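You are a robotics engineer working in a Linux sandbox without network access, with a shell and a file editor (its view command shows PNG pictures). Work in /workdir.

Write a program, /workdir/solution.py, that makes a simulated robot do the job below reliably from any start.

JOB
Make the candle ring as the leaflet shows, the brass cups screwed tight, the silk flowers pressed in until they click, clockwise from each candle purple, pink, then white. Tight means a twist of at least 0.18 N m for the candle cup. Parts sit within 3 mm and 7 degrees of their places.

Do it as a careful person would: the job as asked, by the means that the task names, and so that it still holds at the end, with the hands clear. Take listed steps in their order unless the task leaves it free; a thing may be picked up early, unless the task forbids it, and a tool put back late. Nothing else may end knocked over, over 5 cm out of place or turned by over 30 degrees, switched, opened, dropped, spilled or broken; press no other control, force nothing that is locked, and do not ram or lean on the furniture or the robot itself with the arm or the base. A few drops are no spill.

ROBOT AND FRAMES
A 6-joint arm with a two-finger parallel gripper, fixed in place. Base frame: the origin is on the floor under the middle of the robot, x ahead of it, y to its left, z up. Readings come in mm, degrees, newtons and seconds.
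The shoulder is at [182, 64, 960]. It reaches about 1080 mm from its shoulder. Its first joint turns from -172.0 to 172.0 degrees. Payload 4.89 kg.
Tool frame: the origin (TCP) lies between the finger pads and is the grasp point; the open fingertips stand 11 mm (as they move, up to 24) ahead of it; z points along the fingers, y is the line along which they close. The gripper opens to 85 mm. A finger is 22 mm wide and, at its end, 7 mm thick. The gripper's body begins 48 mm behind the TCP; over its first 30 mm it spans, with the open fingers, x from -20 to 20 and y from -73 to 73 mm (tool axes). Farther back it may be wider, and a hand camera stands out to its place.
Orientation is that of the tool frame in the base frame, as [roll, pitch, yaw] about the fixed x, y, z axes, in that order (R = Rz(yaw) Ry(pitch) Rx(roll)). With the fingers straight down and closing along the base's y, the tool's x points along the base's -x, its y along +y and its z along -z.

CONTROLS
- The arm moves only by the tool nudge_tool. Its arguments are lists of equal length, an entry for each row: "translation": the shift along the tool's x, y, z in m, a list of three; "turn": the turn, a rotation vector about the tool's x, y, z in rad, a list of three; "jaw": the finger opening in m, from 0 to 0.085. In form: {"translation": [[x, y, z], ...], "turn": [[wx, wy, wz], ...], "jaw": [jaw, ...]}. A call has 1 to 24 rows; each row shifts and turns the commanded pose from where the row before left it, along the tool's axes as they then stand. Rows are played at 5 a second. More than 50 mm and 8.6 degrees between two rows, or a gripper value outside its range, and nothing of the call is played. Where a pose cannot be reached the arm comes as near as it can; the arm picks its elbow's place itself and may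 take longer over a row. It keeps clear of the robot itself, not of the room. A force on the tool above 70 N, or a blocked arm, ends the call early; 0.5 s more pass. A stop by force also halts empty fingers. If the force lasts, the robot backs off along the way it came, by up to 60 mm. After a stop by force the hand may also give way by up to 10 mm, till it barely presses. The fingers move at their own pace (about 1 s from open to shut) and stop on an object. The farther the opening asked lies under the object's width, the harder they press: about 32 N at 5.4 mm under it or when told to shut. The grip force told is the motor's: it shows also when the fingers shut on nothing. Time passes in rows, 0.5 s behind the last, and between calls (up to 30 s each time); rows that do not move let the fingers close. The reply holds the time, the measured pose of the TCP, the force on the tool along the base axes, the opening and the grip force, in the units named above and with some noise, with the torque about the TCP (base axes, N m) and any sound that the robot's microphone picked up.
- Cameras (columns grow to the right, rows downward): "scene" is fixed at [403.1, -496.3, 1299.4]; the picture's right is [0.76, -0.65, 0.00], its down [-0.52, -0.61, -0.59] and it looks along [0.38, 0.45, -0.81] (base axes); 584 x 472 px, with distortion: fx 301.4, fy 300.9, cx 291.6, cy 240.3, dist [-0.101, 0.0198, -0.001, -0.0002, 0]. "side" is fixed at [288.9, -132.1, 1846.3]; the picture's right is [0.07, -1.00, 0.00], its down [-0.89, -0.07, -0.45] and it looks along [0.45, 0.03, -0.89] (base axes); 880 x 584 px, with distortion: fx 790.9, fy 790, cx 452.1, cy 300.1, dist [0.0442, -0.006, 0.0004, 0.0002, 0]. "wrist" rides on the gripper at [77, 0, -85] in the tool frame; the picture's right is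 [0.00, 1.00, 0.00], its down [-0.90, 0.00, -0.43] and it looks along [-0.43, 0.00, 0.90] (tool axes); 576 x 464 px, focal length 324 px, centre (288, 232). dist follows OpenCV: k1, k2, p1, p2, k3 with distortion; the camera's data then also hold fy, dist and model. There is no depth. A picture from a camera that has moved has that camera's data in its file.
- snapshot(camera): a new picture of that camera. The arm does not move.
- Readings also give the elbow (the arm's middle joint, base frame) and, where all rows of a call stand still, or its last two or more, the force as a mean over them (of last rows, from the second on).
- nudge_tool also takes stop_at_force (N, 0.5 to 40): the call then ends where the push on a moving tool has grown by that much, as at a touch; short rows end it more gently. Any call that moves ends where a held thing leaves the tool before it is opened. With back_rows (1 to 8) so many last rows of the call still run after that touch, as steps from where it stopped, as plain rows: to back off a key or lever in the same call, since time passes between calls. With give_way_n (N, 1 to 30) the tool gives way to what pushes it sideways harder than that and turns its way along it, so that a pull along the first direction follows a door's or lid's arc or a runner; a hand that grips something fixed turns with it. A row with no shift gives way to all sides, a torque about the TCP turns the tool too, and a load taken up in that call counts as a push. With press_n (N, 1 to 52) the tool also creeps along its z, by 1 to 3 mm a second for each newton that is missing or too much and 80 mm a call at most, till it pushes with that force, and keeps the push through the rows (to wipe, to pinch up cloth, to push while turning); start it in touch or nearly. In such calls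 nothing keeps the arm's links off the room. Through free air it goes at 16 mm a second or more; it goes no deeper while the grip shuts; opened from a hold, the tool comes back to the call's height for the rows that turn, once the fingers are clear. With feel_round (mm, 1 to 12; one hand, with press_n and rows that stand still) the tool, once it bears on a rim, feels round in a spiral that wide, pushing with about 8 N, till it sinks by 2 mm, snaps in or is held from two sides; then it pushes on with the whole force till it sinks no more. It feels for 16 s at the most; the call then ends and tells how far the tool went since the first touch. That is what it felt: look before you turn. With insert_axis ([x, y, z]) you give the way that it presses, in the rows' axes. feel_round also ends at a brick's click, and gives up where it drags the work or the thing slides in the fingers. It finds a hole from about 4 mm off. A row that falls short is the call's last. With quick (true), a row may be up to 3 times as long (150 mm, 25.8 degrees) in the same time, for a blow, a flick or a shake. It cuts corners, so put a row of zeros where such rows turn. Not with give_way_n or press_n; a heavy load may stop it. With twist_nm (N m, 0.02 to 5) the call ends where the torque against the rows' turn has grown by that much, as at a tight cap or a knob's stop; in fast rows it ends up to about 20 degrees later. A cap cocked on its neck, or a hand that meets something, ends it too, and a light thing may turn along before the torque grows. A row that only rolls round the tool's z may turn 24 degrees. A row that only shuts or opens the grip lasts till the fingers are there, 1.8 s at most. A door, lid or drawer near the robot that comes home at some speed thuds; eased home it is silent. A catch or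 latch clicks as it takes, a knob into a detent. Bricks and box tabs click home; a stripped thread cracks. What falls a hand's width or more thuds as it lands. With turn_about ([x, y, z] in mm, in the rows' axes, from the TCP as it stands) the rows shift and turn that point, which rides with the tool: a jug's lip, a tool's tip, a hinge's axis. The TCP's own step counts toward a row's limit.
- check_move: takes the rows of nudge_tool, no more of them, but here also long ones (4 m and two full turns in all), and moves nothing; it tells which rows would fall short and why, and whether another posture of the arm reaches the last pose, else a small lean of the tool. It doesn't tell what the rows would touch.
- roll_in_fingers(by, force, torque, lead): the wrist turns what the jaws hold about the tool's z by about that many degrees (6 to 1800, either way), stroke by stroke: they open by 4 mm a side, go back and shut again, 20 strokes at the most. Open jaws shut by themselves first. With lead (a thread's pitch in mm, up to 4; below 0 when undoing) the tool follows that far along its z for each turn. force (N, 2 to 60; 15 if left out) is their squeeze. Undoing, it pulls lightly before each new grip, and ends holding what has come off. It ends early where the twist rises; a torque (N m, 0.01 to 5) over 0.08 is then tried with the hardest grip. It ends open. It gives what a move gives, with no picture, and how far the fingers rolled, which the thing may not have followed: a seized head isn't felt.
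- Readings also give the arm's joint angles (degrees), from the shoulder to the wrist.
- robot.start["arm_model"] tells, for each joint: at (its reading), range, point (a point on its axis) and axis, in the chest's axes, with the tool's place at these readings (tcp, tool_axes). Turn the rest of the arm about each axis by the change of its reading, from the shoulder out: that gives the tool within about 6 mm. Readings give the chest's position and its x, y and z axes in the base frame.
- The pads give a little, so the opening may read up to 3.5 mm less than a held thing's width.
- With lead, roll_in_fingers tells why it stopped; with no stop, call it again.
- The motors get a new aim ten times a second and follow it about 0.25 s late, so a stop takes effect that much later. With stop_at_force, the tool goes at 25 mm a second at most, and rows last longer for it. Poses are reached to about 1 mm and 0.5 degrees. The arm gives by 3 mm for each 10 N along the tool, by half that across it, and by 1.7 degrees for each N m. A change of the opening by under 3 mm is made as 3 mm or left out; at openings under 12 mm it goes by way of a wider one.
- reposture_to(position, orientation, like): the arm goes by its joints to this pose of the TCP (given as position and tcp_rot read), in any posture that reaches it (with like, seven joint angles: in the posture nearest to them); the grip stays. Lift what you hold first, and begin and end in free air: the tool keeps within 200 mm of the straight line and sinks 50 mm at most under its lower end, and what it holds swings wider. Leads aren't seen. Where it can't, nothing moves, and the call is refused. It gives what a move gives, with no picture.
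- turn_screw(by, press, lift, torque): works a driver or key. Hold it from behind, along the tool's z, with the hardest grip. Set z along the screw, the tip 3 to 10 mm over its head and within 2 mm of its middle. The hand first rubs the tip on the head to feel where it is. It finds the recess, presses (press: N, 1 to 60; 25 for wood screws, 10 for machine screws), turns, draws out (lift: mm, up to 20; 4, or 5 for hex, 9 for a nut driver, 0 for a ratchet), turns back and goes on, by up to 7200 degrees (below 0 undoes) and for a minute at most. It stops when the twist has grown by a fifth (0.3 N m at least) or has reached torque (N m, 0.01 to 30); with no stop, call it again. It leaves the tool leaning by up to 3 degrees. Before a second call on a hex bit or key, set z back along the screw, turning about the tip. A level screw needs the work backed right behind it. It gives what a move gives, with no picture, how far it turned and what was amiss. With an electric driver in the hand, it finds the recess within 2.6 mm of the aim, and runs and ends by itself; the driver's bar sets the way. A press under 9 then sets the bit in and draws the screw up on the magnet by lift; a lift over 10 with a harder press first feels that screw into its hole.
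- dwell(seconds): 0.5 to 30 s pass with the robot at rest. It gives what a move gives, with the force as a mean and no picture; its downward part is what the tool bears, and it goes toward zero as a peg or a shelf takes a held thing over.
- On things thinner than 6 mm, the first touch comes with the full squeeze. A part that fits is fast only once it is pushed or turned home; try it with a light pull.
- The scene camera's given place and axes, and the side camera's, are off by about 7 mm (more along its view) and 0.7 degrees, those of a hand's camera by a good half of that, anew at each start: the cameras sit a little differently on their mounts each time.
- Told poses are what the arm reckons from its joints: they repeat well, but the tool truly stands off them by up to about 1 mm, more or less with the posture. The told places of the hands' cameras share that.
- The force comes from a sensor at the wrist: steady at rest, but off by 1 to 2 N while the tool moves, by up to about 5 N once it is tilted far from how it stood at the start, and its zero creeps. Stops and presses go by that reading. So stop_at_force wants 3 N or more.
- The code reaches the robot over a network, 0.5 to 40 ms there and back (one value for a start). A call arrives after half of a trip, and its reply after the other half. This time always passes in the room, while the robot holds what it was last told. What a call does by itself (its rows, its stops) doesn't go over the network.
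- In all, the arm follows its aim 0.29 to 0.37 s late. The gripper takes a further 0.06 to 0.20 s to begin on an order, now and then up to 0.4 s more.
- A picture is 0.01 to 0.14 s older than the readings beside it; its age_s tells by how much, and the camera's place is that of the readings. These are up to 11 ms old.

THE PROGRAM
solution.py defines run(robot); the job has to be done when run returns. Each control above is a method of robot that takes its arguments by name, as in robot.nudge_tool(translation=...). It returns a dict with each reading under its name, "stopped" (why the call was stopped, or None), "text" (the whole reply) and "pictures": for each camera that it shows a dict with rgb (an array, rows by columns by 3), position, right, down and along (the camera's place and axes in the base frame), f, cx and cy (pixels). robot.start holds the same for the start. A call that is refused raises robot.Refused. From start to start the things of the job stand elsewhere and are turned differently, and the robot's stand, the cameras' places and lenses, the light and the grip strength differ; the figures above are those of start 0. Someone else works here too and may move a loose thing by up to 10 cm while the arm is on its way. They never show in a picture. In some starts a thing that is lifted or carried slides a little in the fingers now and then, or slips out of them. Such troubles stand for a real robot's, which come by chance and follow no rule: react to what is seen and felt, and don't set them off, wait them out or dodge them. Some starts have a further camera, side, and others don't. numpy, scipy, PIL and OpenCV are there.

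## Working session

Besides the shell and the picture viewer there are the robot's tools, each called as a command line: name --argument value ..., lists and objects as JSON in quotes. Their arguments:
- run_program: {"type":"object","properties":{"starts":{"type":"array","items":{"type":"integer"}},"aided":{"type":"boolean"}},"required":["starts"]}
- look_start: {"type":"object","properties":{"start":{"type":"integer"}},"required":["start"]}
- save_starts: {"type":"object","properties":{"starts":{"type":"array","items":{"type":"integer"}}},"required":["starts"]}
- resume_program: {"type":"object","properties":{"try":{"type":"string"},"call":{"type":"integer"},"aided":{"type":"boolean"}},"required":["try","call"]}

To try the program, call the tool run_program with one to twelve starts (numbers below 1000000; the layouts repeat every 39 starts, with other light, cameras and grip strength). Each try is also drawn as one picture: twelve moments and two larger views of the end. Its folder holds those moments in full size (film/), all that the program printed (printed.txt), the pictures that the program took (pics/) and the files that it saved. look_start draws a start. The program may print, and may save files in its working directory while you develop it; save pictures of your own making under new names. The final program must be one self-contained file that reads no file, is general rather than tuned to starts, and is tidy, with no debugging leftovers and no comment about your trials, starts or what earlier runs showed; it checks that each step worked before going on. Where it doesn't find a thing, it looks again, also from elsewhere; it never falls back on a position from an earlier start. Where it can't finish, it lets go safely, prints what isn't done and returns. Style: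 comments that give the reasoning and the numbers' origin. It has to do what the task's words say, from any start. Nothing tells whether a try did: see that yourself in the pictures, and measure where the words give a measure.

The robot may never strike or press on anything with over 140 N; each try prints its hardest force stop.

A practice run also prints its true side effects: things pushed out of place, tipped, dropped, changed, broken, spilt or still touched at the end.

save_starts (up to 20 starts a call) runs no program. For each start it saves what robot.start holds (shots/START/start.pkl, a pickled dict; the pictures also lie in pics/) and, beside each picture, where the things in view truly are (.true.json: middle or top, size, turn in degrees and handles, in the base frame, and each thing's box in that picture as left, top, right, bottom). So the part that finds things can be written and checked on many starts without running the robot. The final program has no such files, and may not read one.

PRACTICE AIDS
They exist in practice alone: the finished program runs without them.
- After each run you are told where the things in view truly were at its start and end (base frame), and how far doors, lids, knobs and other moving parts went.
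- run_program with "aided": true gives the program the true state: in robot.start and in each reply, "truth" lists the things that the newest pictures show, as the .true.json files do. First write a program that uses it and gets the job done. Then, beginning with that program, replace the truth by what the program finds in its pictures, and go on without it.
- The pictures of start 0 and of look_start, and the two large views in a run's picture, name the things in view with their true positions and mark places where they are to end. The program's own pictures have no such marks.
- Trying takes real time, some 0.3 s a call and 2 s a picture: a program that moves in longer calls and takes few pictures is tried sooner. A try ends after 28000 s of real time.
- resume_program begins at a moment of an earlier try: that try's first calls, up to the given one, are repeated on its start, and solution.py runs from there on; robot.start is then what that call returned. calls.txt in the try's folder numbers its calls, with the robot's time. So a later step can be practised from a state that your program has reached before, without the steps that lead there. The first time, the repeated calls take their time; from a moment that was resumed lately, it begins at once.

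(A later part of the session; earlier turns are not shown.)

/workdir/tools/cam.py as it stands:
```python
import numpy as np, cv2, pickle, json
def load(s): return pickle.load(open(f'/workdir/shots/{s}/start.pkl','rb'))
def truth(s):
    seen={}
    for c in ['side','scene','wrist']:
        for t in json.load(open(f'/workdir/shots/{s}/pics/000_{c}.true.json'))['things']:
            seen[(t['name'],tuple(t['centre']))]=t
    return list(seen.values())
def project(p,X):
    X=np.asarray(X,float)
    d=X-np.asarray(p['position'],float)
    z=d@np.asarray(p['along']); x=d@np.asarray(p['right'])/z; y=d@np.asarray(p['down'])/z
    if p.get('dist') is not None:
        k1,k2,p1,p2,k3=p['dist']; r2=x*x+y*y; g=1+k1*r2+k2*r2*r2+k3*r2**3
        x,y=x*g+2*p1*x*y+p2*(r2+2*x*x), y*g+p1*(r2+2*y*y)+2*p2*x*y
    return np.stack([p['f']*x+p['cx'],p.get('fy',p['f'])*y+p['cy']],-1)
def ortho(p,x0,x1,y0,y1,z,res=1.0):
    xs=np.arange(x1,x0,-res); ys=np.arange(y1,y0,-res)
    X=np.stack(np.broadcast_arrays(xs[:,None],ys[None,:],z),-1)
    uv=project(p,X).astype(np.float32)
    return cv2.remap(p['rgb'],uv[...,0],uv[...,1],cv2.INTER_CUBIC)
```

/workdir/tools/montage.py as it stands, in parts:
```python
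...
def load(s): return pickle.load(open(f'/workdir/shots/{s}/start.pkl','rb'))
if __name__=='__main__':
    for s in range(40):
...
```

View /workdir/v/fl0.png

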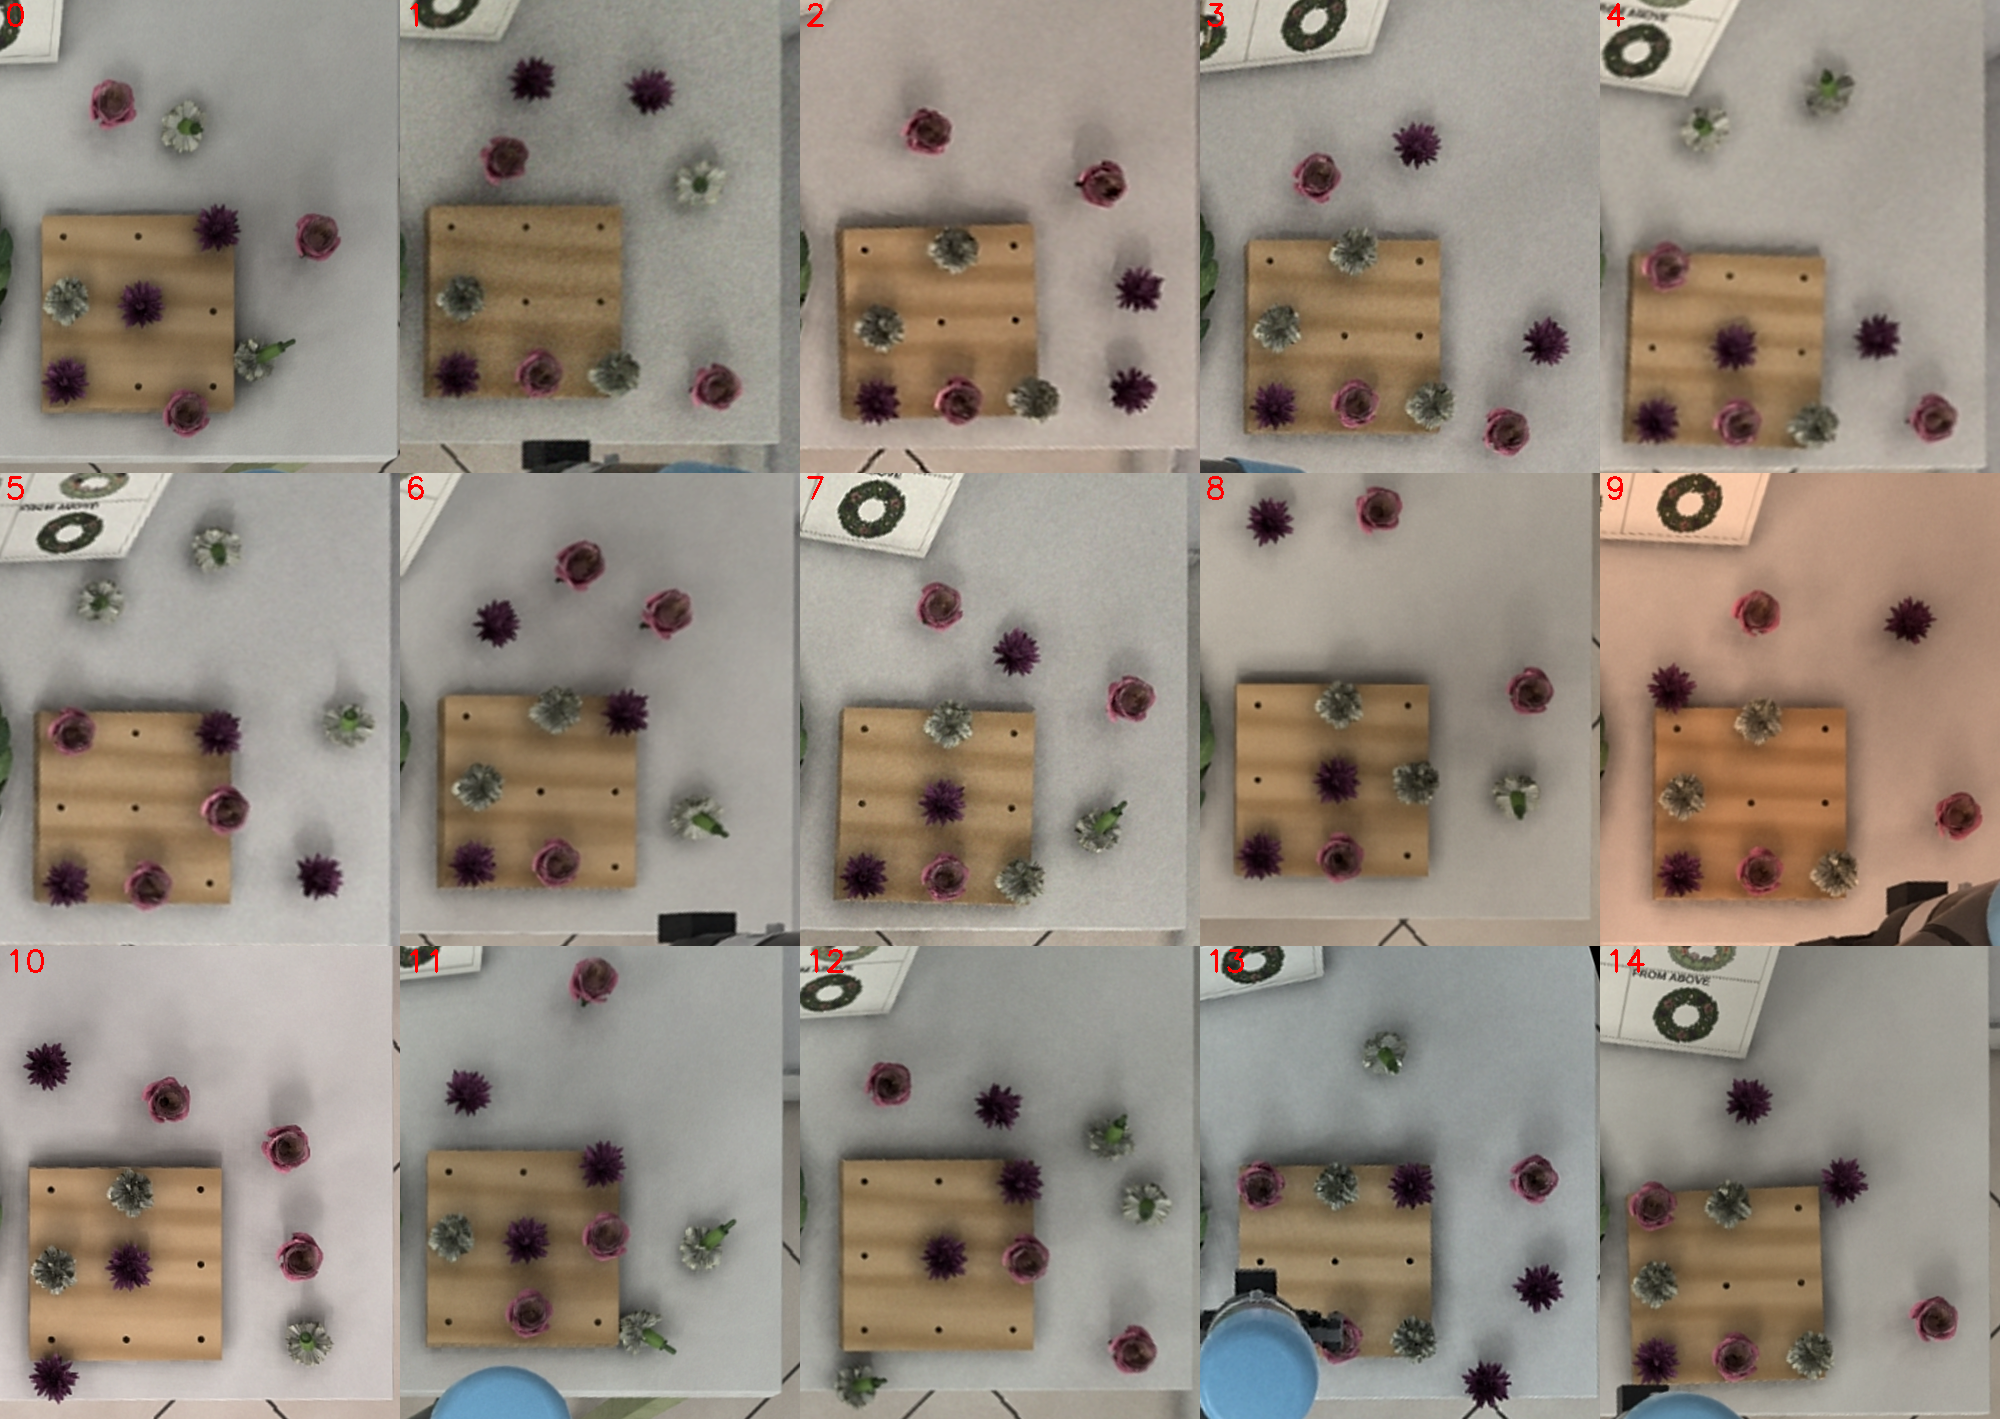

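View /workdir/v/fl1.png

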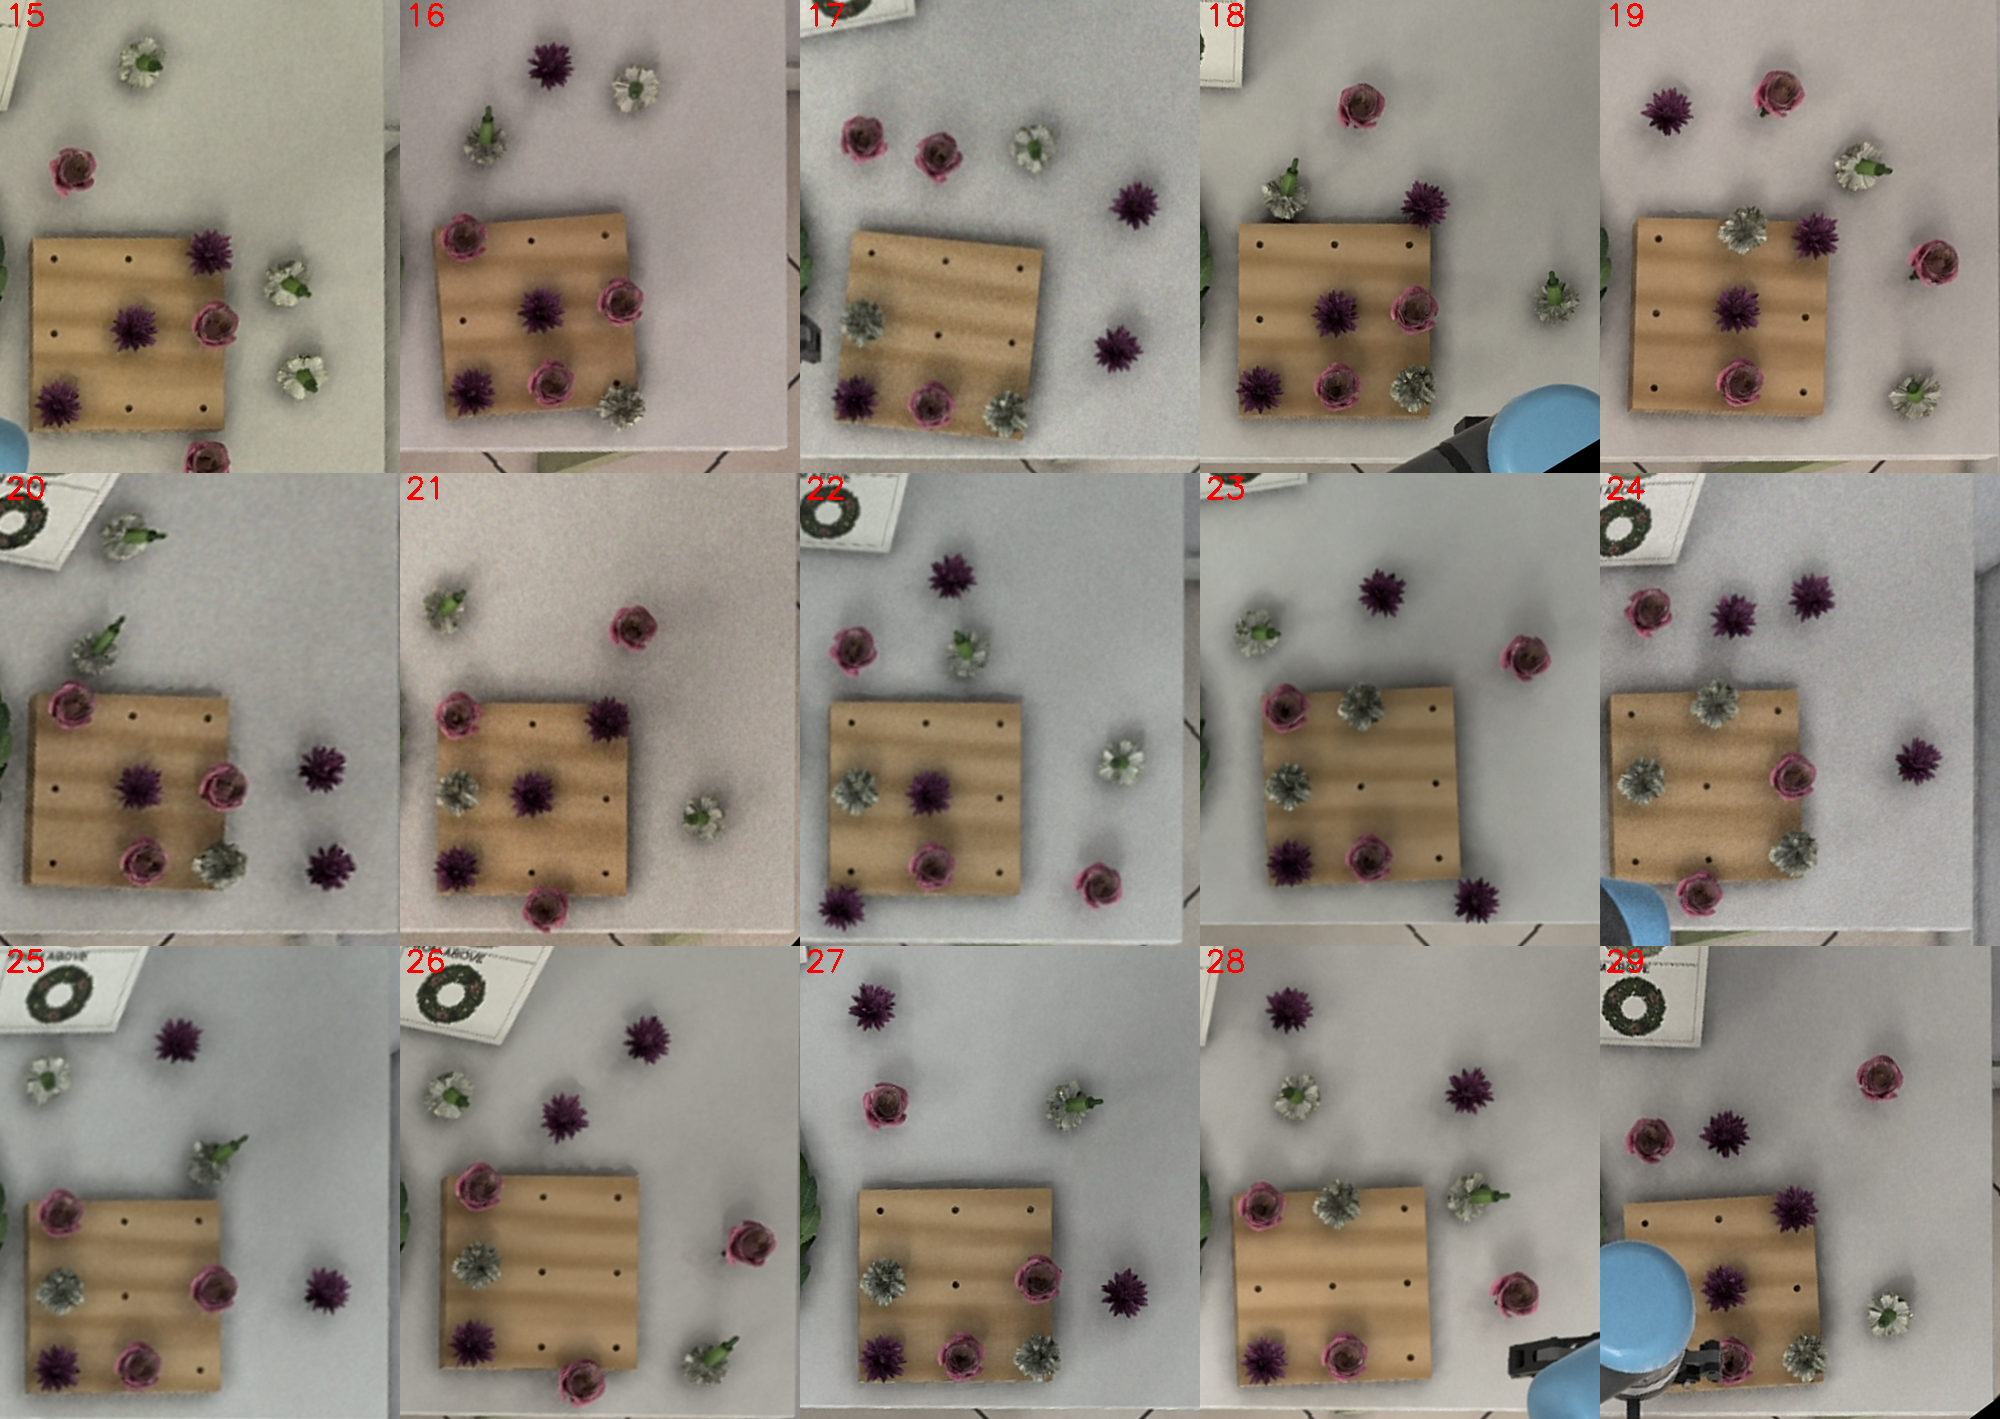

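```bash
cd /workdir; mkdir -p src
cat > src/lib0.py <<'EOF'
import numpy as np, cv2, pickle, json, time
from scipy.spatial.transform import Rotation as Rot
def rpy(r): return Rot.from_euler('xyz', r, degrees=True).as_matrix()
def unit(v):
    v=np.asarray(v,float); return v/np.linalg.norm(v)
def Rz(a): return Rot.from_euler('z',a,degrees=True).as_matrix()
def Ry(a): return Rot.from_euler('y',a,degrees=True).as_matrix()
def Rx(a): return Rot.from_euler('x',a,degrees=True).as_matrix()
DOWN=rpy([180,0,180])
CAM=np.array([77.,0,-85]); ALONG=unit([-0.4307,0,0.9025])
class Arm:
    def __init__(s,robot):
        s.r=robot; s.take(robot.start); s.jaw=85.; s.n=0; s.verbose=False
    def take(s,rep):
        s.rep=rep; s.p=np.array(rep['position'],float); s.R=rpy(rep['tcp_rot']); return rep
    def rows(s,poses,jaw=None,**kw):
        if jaw is not None: s.jaw=jaw
        p,R=s.p,s.R; T=[];W=[]
        for q,Q in poses:
            T.append((R.T@(q-p)/1000).tolist()); W.append(Rot.from_matrix(R.T@Q).as_rotvec().tolist()); p,R=q,Q
        rep=s.r.nudge_tool(translation=T,turn=W,jaw=[s.jaw/1000]*len(T),**kw)
        if s.verbose or rep['stopped']: print('>>',rep['text'].replace('\n',' | '))
        return s.take(rep)
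    def go(s,p,R=None,jaw=None,step=45,astep=8,hold=0,**kw):
        p=np.asarray(p,float); R=s.R if R is None else R
        while True:
            w=Rot.from_matrix(s.R.T@R).as_rotvec()
            n=max(1,int(np.ceil(max(np.linalg.norm(p-s.p)/step,np.degrees(np.linalg.norm(w))/astep))))
            m=min(n,24-hold)
            poses=[(s.p+(p-s.p)*k/n, s.R@Rot.from_rotvec(w*k/n).as_matrix()) for k in range(1,m+1)]
            if m==n: poses+=[poses[-1]]*hold
            rep=s.rows(poses,jaw,**kw)
            if m==n or rep['stopped']: return rep
    def grip(s,jaw,n=1,**kw):
        s.jaw=jaw
        rep=s.r.nudge_tool(translation=[[0,0,0]]*n,turn=[[0,0,0]]*n,jaw=[jaw/1000]*n,**kw)
        if s.verbose or rep['stopped']: print('>>',rep['text'].replace('\n',' | '))
        return s.take(rep)
    def snap(s,name,cam='wrist'):
        rep=s.r.snapshot(camera=cam)
        p=dict(rep['pictures'][cam]); p['tcp']=s.p.copy(); p['R']=s.R.copy(); p['truth']=rep.get('truth'); p['width']=s.rep['width']
        pickle.dump(p,open(f'{name}.pkl','wb'))
        return p
    def view(s,target,R,dist):
        return np.asarray(target,float)-R@(ALONG*dist)-R@CAM
EOF
cat > src/e1.py <<'EOF'
def run(robot):
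    a=Arm(robot); a.verbose=True
    print(robot.start.get('truth'))
    print([m for m in dir(robot) if not m.startswith('_')])
    a.go([500,-55,1050],DOWN)
    print(a.rep.keys(), list(a.rep['pictures'].keys()))
    for name,t,d in [('ring',[755,-55,770],420),('ring2',[755,-55,770],260),('collar',[616,171,746],175),('cup',[707,212,754],185),('rose',[773,-541,790],175),('white',[640,-500,770],185),('white2',[885,-400,770],185),('chrys',[704,-354,780],175)]:
        p=a.view(t,DOWN,d)
        a.go([a.p[0],a.p[1],max(a.p[2],930)],DOWN); a.go([p[0],p[1],max(930,p[2])],DOWN); a.go(p,DOWN); a.snap(name)
    # low side views
    for name,t,d,yaw,pit in [('sidefl',[680,-400,770],230,0,-45),('sidering',[650,-55,780],200,0,-50),('sidecup',[650,190,750],200,0,-50)]:
        R=Rz(yaw)@Ry(pit)@DOWN@Rz(0)
        p=a.view(t,R,d)
        print(name,p)
        a.go([a.p[0],a.p[1],max(a.p[2],950)]); a.go([p[0],p[1],max(950,p[2])],R); a.go(p,R); a.snap(name)
    a.go(a.p+[0,0,150])
EOF
cat src/lib0.py src/e1.py > solution.py
```

```text
(no output)
```

run_program --starts '[0]' --aided true

```text
start 0: the program ran to its end; ended at 53 s after 46 calls; force stops 0; side effects: none; picture: runs/003_start0/film.png
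truly, at the start (base frame, mm): moss ring middle [755.0, -55.0, 761.0], turned 87.0 degrees; leaf collar middle [616.0, 171.0, 746.0], turned 169.0 degrees; dinner candle middle [793.0, 340.0, 811.0], turned -90.0 degrees; leaf collar middle [884.0, 347.0, 746.0], turned -77.0 degrees; dinner candle middle [793.0, 260.0, 811.0], turned -90.0 degrees; leaf collar middle [652.0, 323.0, 746.0], turned 60.0 degrees; dinner candle middle [793.0, 180.0, 811.0], turned -90.0 degrees; candle cup middle [990.0, 226.0, 754.0], turned -76.0 degrees; candle cup middle [963.0, 295.0, 754.0], turned -157.0 degrees; candle cup middle [707.0, 212.0, 754.0], turned 4.0 degrees; silk chrysanthemum middle [622.0, -272.0, 767.0], turned -90.0 degrees; silk chrysanthemum middle [704.0, -354.0, 767.0], turned -90.0 degrees; silk chrysanthemum middle [786.0, -436.0, 767.0], turned -90.0 degrees; silk rose middle [585.0, -402.0, 771.0], turned -72.0 degrees; silk rose middle [773.0, -541.0, 771.0], turned -58.0 degrees; silk rose middle [914.0, -323.0, 771.0], turned 151.0 degrees
truly, at the end (base frame, mm): moss ring middle [755.0, -55.0, 761.0], turned 87.0 degrees; leaf collar middle [616.0, 171.0, 746.0], turned 169.0 degrees; dinner candle middle [793.0, 340.0, 811.0], turned -90.0 degrees; leaf collar middle [884.0, 347.0, 746.0], turned -77.0 degrees; dinner candle middle [793.0, 260.0, 811.0], turned -90.0 degrees; leaf collar middle [652.0, 323.0, 746.0], turned 60.0 degrees; dinner candle middle [793.0, 180.0, 811.0], turned -90.0 degrees; candle cup middle [990.0, 226.0, 754.0], turned -76.0 degrees; candle cup middle [963.0, 295.0, 754.0], turned -157.0 degrees; candle cup middle [707.0, 212.0, 754.0], turned 4.0 degrees; silk chrysanthemum middle [622.0, -272.0, 767.0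], turned -90.0 degrees; silk chrysanthemum middle [704.0, -354.0, 767.0], turned -90.0 degrees; silk chrysanthemum middle [786.0, -436.0, 767.0], turned -90.0 degrees; silk rose middle [585.0, -402.0, 771.0], turned -72.0 degrees; silk rose middle [773.0, -541.0, 771.0], turned -58.0 degrees; silk rose middle [914.0, -323.0, 771.0], turned 151.0 degrees
06] | width: 85.2 | grip_force: 0.1 | joint angles: [-33.5, 6.4, 0.0, 145.6, 196.8, 65.0, -22.8] | elbow: [103.0, -19.9, 1381.9] | joints allow a turn about the tool's z of: [190.0, -150.0] | chest position: [-0.1, 0.1, 960.1] | chest axes: [[1.0, 0.0001, 0.0], [-0.0001, 1.0, 0.0], [0.0, 0.0, 1.0]]
>> clock: 46.1 | position: [571.1, -55.0, 834.2] | tcp_rot: [-179.7, 50.2, -179.4] | ft_force: [0.2, 0.0, 1.9] | moment: [0.01, 0.25, -0.01] | width: 85.2 | grip_force: 0.1 | joint angles: [-33.7, 34.5, 0.0, 147.0, 226.4, 64.7, -23.5] | elbow: [264.1, -128.0, 1309.9] | joints allow a turn about the tool's z of: [190.0, -150.0] | chest position: [-0.1, -0.0, 960.1] | chest axes: [[1.0, 0.0, 0.0], [0.0, 1.0, 0.0], [0.0, 0.0, 1.0]]
sidecup [570.96852313 190.         804.38435186]
>> clock: 47.5 | position: [571.7, -55.1, 949.9] | tcp_rot: [-179.7, 50.2, -179.5] | ft_force: [0.0, 0.2, 0.9] | moment: [-0.01, 0.13, -0.04] | width: 85.2 | grip_force: 0.1 | joint angles: [-33.6, 6.8, 0.0, 145.7, 197.4, 64.7, -23.4] | elbow: [106.0, -22.0, 1381.9] | joints allow a turn about the tool's z of: [190.0, -150.0] | chest position: [-0.2, -0.0, 960.1] | chest axes: [[1.0, 0.0, 0.0], [0.0, 1.0, 0.0], [0.0, 0.0, 1.0]]
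>> clock: 49.5 | position: [570.9, 190.2, 950.0] | tcp_rot: [-180.0, 49.7, -180.0] | ft_force: [-0.6, -0.8, 1.4] | moment: [0.08, 0.09, 0.09] | width: 85.2 | grip_force: 0.1 | joint angles: [9.5, 13.3, 0.0, 137.7, 200.3, 97.3, 6.2] | elbow: [155.1, 22.9, 1374.1] | joints allow a turn about the tool's z of: [160.0, -180.0] | chest position: [-0.1, -0.0, 960.1] | chest axes: [[1.0, 0.0001, 0.0], [-0.0001, 1.0, 0.0], [0.0, 0.0, 1.0]]
>> clock: 51.0 | position: [572.3, 190.1, 805.0] | tcp_rot: [179.8, 50.4, 179.9] | ft_force: [-0.1, -0.2, 1.7] | moment: [0.01, 0.2, 0.01] | width: 85.2 | grip_force: 0.1 | joint angles: [9.4, 42.2, 0.0, 137.4, 229.7, 97.1, 6.0] | elbow: [340.9, 53.0, 1275.0] | joints allow a turn about the tool's z of: [160.0, -180.0] | chest position: [-0.1, -0.0, 960.1] | chest axes: [[1.0, 0.0, 0.0], [0.0, 1.0, 0.0], [0.0, 0.0, 1.0]]
>> clock: 52.5 | position: [572.4, 190.2, 954.3] | tcp_rot: [179.8, 50.3, -180.0] | ft_force: [-0.2, -0.3, 1.0] | moment: [0.02, 0.11, 0.0] | width: 85.2 | grip_force: 0.1 | joint angles: [9.4, 13.1, 0.0, 137.5, 200.5, 97.0, 6.0] | elbow: [154.1, 23.0, 1374.0] | joints allow a turn about the tool's z of: [160.0, -180.0] | chest position: [-0.1, -0.0, 960.1] | chest axes: [[1.0, 0.0, 0.0], [0.0, 1.0, 0.0], [0.0, 0.0, 1.0]]
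```

```bash
cd /workdir; ls runs/003_start0 runs/003_start0/pics | head -70; head -c 5000 runs/003_start0/printed.txt | cut -c1-420 | tail -n +2; cat > tools/sheet.py <<'EOF'
import sys,pickle,cv2,numpy as np,os
def sheet(files,out,cols=3,scale=1.0,crop=None,gain=1.0):
    ims=[]
    for f in files:
        im=pickle.load(open(f,'rb'))['rgb'][:,:,::-1] if f.endswith('pkl') else cv2.imread(f)
        if crop: im=im[crop[1]:crop[3],crop[0]:crop[2]]
        im=cv2.resize(np.clip(im*float(gain),0,255).astype(np.uint8),None,fx=scale,fy=scale,interpolation=cv2.INTER_CUBIC)
        cv2.putText(im,os.path.basename(f)[:-4],(4,16),0,0.55,(0,0,255),1); ims.append(im)
    h=max(i.shape[0] for i in ims); w=max(i.shape[1] for i in ims)
    ims=[cv2.copyMakeBorder(i,0,h-i.shape[0],0,w-i.shape[1],0) for i in ims]
    while len(ims)%cols: ims.append(ims[0]*0)
    cv2.imwrite(out,np.vstack([np.hstack(ims[i:i+cols]) for i in range(0,len(ims),cols)]))
if __name__=='__main__':
    import argparse
    ap=argparse.ArgumentParser(); ap.add_argument('files',nargs='+'); ap.add_argument('-o',default='/workdir/v/a.png'); ap.add_argument('-c',type=int,default=3); ap.add_argument('-s',type=float,default=1); ap.add_argument('-g',type=float,default=1); ap.add_argument('--crop',type=int,nargs=4)
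    a=ap.parse_args(); sheet(a.files,a.o,a.c,a.s,a.crop,a.g)
EOF
cd runs/003_start0; python3 ../../tools/sheet.py ring.pkl ring2.pkl collar.pkl cup.pkl rose.pkl white.pkl white2.pkl chrys.pkl sidefl.pkl sidering.pkl sidecup.pkl -c 3
```

```text
runs/003_start0:
calls.txt
chrys.pkl
collar.pkl
cup.pkl
film
film.png
pics
printed.txt
ring.pkl
ring2.pkl
rose.pkl
sidecup.pkl
sidefl.pkl
sidering.pkl
solution.py
white.pkl
white2.pkl

runs/003_start0/pics:
000_scene.json
000_scene.png
000_side.json
000_side.png
000_wrist.json
000_wrist.png
006_wrist.json
006_wrist.png
010_wrist.json
010_wrist.png
015_wrist.json
015_wrist.png
020_wrist.json
020_wrist.png
025_wrist.json
025_wrist.png
030_wrist.json
030_wrist.png
034_wrist.json
034_wrist.png
039_wrist.json
039_wrist.png
044_wrist.json
044_wrist.png
049_wrist.json
049_wrist.png
054_wrist.json
054_wrist.png
['Refused', 'start']
>> clock: 2.2 | position: [499.1, -55.1, 1049.9] | tcp_rot: [-179.8, 0.0, 179.9] | ft_force: [0.0, -0.6, -0.1] | moment: [0.1, -0.01, 0.0] | width: 85.2 | grip_force: 0.1 | joint angles: [-24.7, -8.1, 0.0, 111.2, 103.2, 90.2, -24.6] | elbow: [9.0, 31.0, 1380.9] | joints allow a turn about the tool's z of: [200.0, -150.0] | chest position: [-0.1, -0.0, 960.1] | chest axes: [[1.0, 0.0001, 0.0], [-0.0001, 1.0, 0.0], [0.
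dict_keys(['stopped', 'text', 'clock', 'position', 'tcp_rot', 'ft_force', 'moment', 'width', 'grip_force', 'joint angles', 'elbow', "joints allow a turn about the tool's z of", 'chest position', 'chest axes', 'truth', 'pictures']) []
>> clock: 3.1 | position: [499.3, -55.5, 1049.9] | tcp_rot: [180.0, 0.0, -180.0] | ft_force: [-0.1, -0.7, 0.1] | moment: [0.1, -0.02, -0.01] | width: 85.2 | grip_force: 0.0 | joint angles: [-24.8, -8.1, 0.0, 111.2, 103.2, 90.0, -24.8] | elbow: [9.0, 32.0, 1381.0] | joints allow a turn about the tool's z of: [200.0, -150.0] | chest position: [-0.1, -0.0, 960.1] | chest axes: [[1.0, 0.0, 0.0], [0.0, 1.0, 0.0], [0.0, 0.
>> clock: 4.6 | position: [651.8, -54.8, 1063.7] | tcp_rot: [180.0, -0.1, -180.0] | ft_force: [-0.1, 0.3, -0.1] | moment: [-0.03, -0.03, -0.01] | width: 85.2 | grip_force: 0.0 | joint angles: [-18.3, 12.7, 0.0, 87.4, 100.0, 90.1, -18.3] | elbow: [151.1, -22.9, 1375.0] | joints allow a turn about the tool's z of: [190.0, -150.0] | chest position: [-0.0, -0.0, 960.1] | chest axes: [[1.0, 0.0, 0.0], [0.0, 1.0, 0.0], [0.
>> clock: 5.5 | position: [650.9, -55.4, 1064.6] | tcp_rot: [180.0, 0.1, -180.0] | ft_force: [0.0, 0.0, -0.5] | moment: [0.01, 0.0, -0.02] | width: 85.2 | grip_force: 0.1 | joint angles: [-18.4, 12.5, 0.0, 87.5, 100.1, 90.0, -18.4] | elbow: [149.8, -21.9, 1375.1] | joints allow a turn about the tool's z of: [190.0, -150.0] | chest position: [-0.1, -0.0, 960.1] | chest axes: [[1.0, 0.0, 0.0], [0.0, 1.0, 0.0], [0.0, 0.
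>> clock: 6.5 | position: [651.1, -55.1, 1064.3] | tcp_rot: [180.0, 0.0, -180.0] | ft_force: [-0.2, -0.1, -0.4] | moment: [0.02, -0.04, -0.01] | width: 85.2 | grip_force: 0.1 | joint angles: [-18.4, 12.5, 0.0, 87.5, 100.1, 90.0, -18.3] | elbow: [149.8, -21.9, 1375.1] | joints allow a turn about the tool's z of: [190.0, -150.0] | chest position: [-0.1, -0.0, 960.1] | chest axes: [[1.0, 0.0, 0.0], [0.0, 1.0, 0.0], [0.0
>> clock: 8.0 | position: [719.8, -54.7, 930.4] | tcp_rot: [180.0, -0.1, -180.0] | ft_force: [-0.6, -0.4, 0.7] | moment: [0.05, -0.09, -0.01] | width: 85.2 | grip_force: 0.1 | joint angles: [-16.4, 27.1, 0.0, 87.9, 114.9, 90.0, -16.4] | elbow: [248.0, -47.9, 1338.1] | joints allow a turn about the too
```

View /workdir/v/a.png

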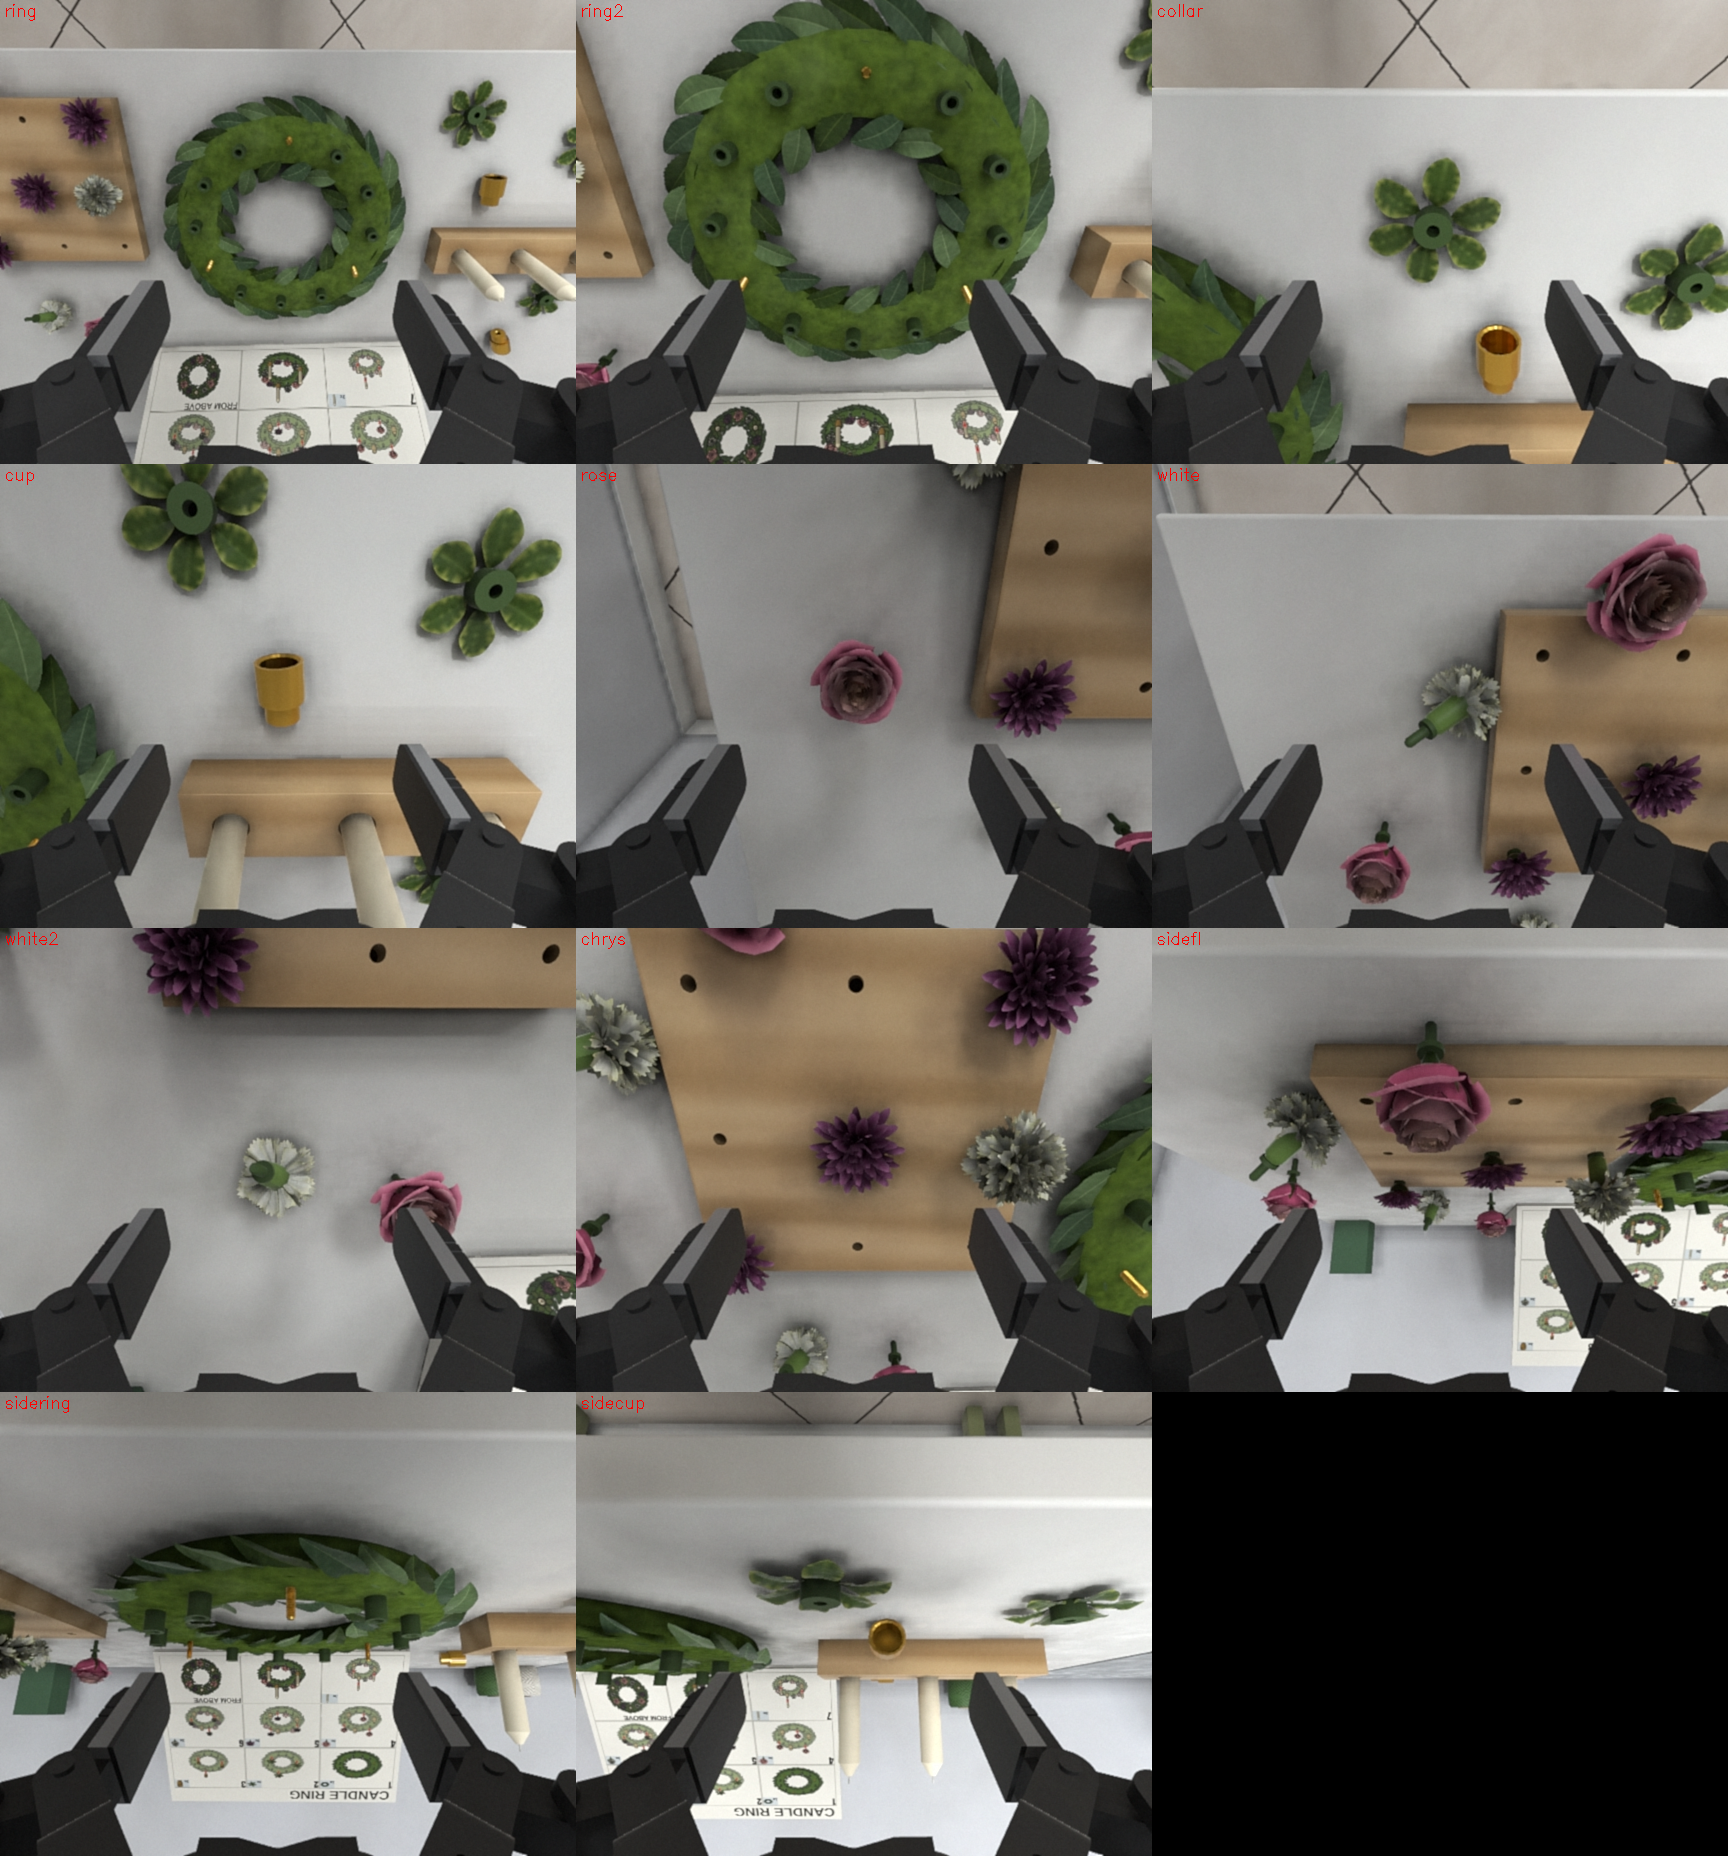

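```bash
cd /workdir/runs/003_start0; python3 - <<'EOF'
import pickle,cv2,numpy as np
def L(n): return pickle.load(open(n+'.pkl','rb'))
def crop(n,x0,y0,w,h,s,g=1.3):
    im=L(n)['rgb'][y0:y0+h,x0:x0+w,::-1]
    return cv2.resize(np.clip(im*g,0,255).astype(np.uint8),None,fx=s,fy=s,interpolation=cv2.INTER_CUBIC)
a=np.hstack([crop('sidefl',80,80,400,240,2.5),crop('white',230,180,150,150,4)])
b=np.hstack([crop('sidering',100,140,400,160,2.5),crop('sidecup',160,150,225,150,8/3)[:400]])
cv2.imwrite('/workdir/v/a.png',np.vstack([a,b]))
print(L('ring')['truth'])
EOF
```

```text
[{'name': 'moss ring', 'centre': [755.0, -55.0, 761.0], 'size': [324.0, 323.0, 42.0], 'yaw': 87.0, 'tilt': 0, 'foot_top_z': [740.0, 782.0]}, {'name': 'leaf collar', 'centre': [616.0, 171.0, 746.0], 'size': [76.0, 68.0, 12.0], 'yaw': 169.0, 'tilt': 0, 'foot_top_z': [740.0, 752.0]}, {'name': 'dinner candle', 'centre': [793.0, 340.0, 811.0], 'size': [21.0, 21.0, 127.0], 'yaw': -90.0, 'tilt': 0, 'foot_top_z': [748.0, 875.0]}, {'name': 'leaf collar', 'centre': [884.0, 347.0, 746.0], 'size': [76.0, 68.0, 12.0], 'yaw': -77.0, 'tilt': 0, 'foot_top_z': [740.0, 752.0]}, {'name': 'dinner candle', 'centre': [793.0, 260.0, 811.0], 'size': [21.0, 21.0, 127.0], 'yaw': -90.0, 'tilt': 0, 'foot_top_z': [748.0, 875.0]}, {'name': 'leaf collar', 'centre': [652.0, 323.0, 746.0], 'size': [76.0, 68.0, 12.0], 'yaw': 60.0, 'tilt': 0, 'foot_top_z': [740.0, 752.0]}, {'name': 'dinner candle', 'centre': [793.0, 180.0, 811.0], 'size': [21.0, 21.0, 127.0], 'yaw': -90.0, 'tilt': 0, 'foot_top_z': [748.0, 875.0]}, {'name': 'candle cup', 'centre': [990.0, 226.0, 754.0], 'size': [28.0, 28.0, 36.0], 'yaw': -76.0, 'tilt': 90, 'foot_top_z': [740.0, 768.0]}, {'name': 'candle cup', 'centre': [963.0, 295.0, 754.0], 'size': [28.0, 28.0, 36.0], 'yaw':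 -157.0, 'tilt': 90, 'foot_top_z': [740.0, 768.0]}, {'name': 'candle cup', 'centre': [707.0, 212.0, 754.0], 'size': [28.0, 28.0, 36.0], 'yaw': 4.0, 'tilt': 90, 'foot_top_z': [740.0, 768.0]}, {'name': 'silk chrysanthemum', 'centre': [622.0, -272.0, 767.0], 'size': [53.0, 53.0, 42.0], 'yaw': -90.0, 'tilt': 0, 'foot_top_z': [746.0, 788.0]}, {'name': 'silk chrysanthemum', 'centre': [704.0, -354.0, 767.0], 'size': [53.0, 53.0, 42.0], 'yaw': -90.0, 'tilt': 0, 'foot_top_z': [746.0, 788.0]}, {'name': 'silk chrysanthemum', 'centre': [786.0, -436.0, 767.0], 'size': [53.0, 53.0, 42.0], 'yaw': -90.0, 'tilt': 0, 'foot_top_z': [746.0, 788.0]}, {'name': 'silk rose', 'centre': [585.0, -402.0, 771.0], 'size': [52.0, 54.0, 62.0], 'yaw': -72.0, 'tilt': 0, 'foot_top_z': [740.0, 802.0]}, {'name': 'silk rose', 'centre': [773.0, -541.0, 771.0], 'size': [52.0, 54.0, 62.0], 'yaw': -58.0, 'tilt': 0, 'foot_top_z': [740.0, 802.0]}, {'name': 'silk rose', 'centre': [914.0, -323.0, 771.0], 'size': [52.0, 54.0, 62.0], 'yaw': 151.0, 'tilt': 0, 'foot_top_z': [740.0, 802.0]}]
```

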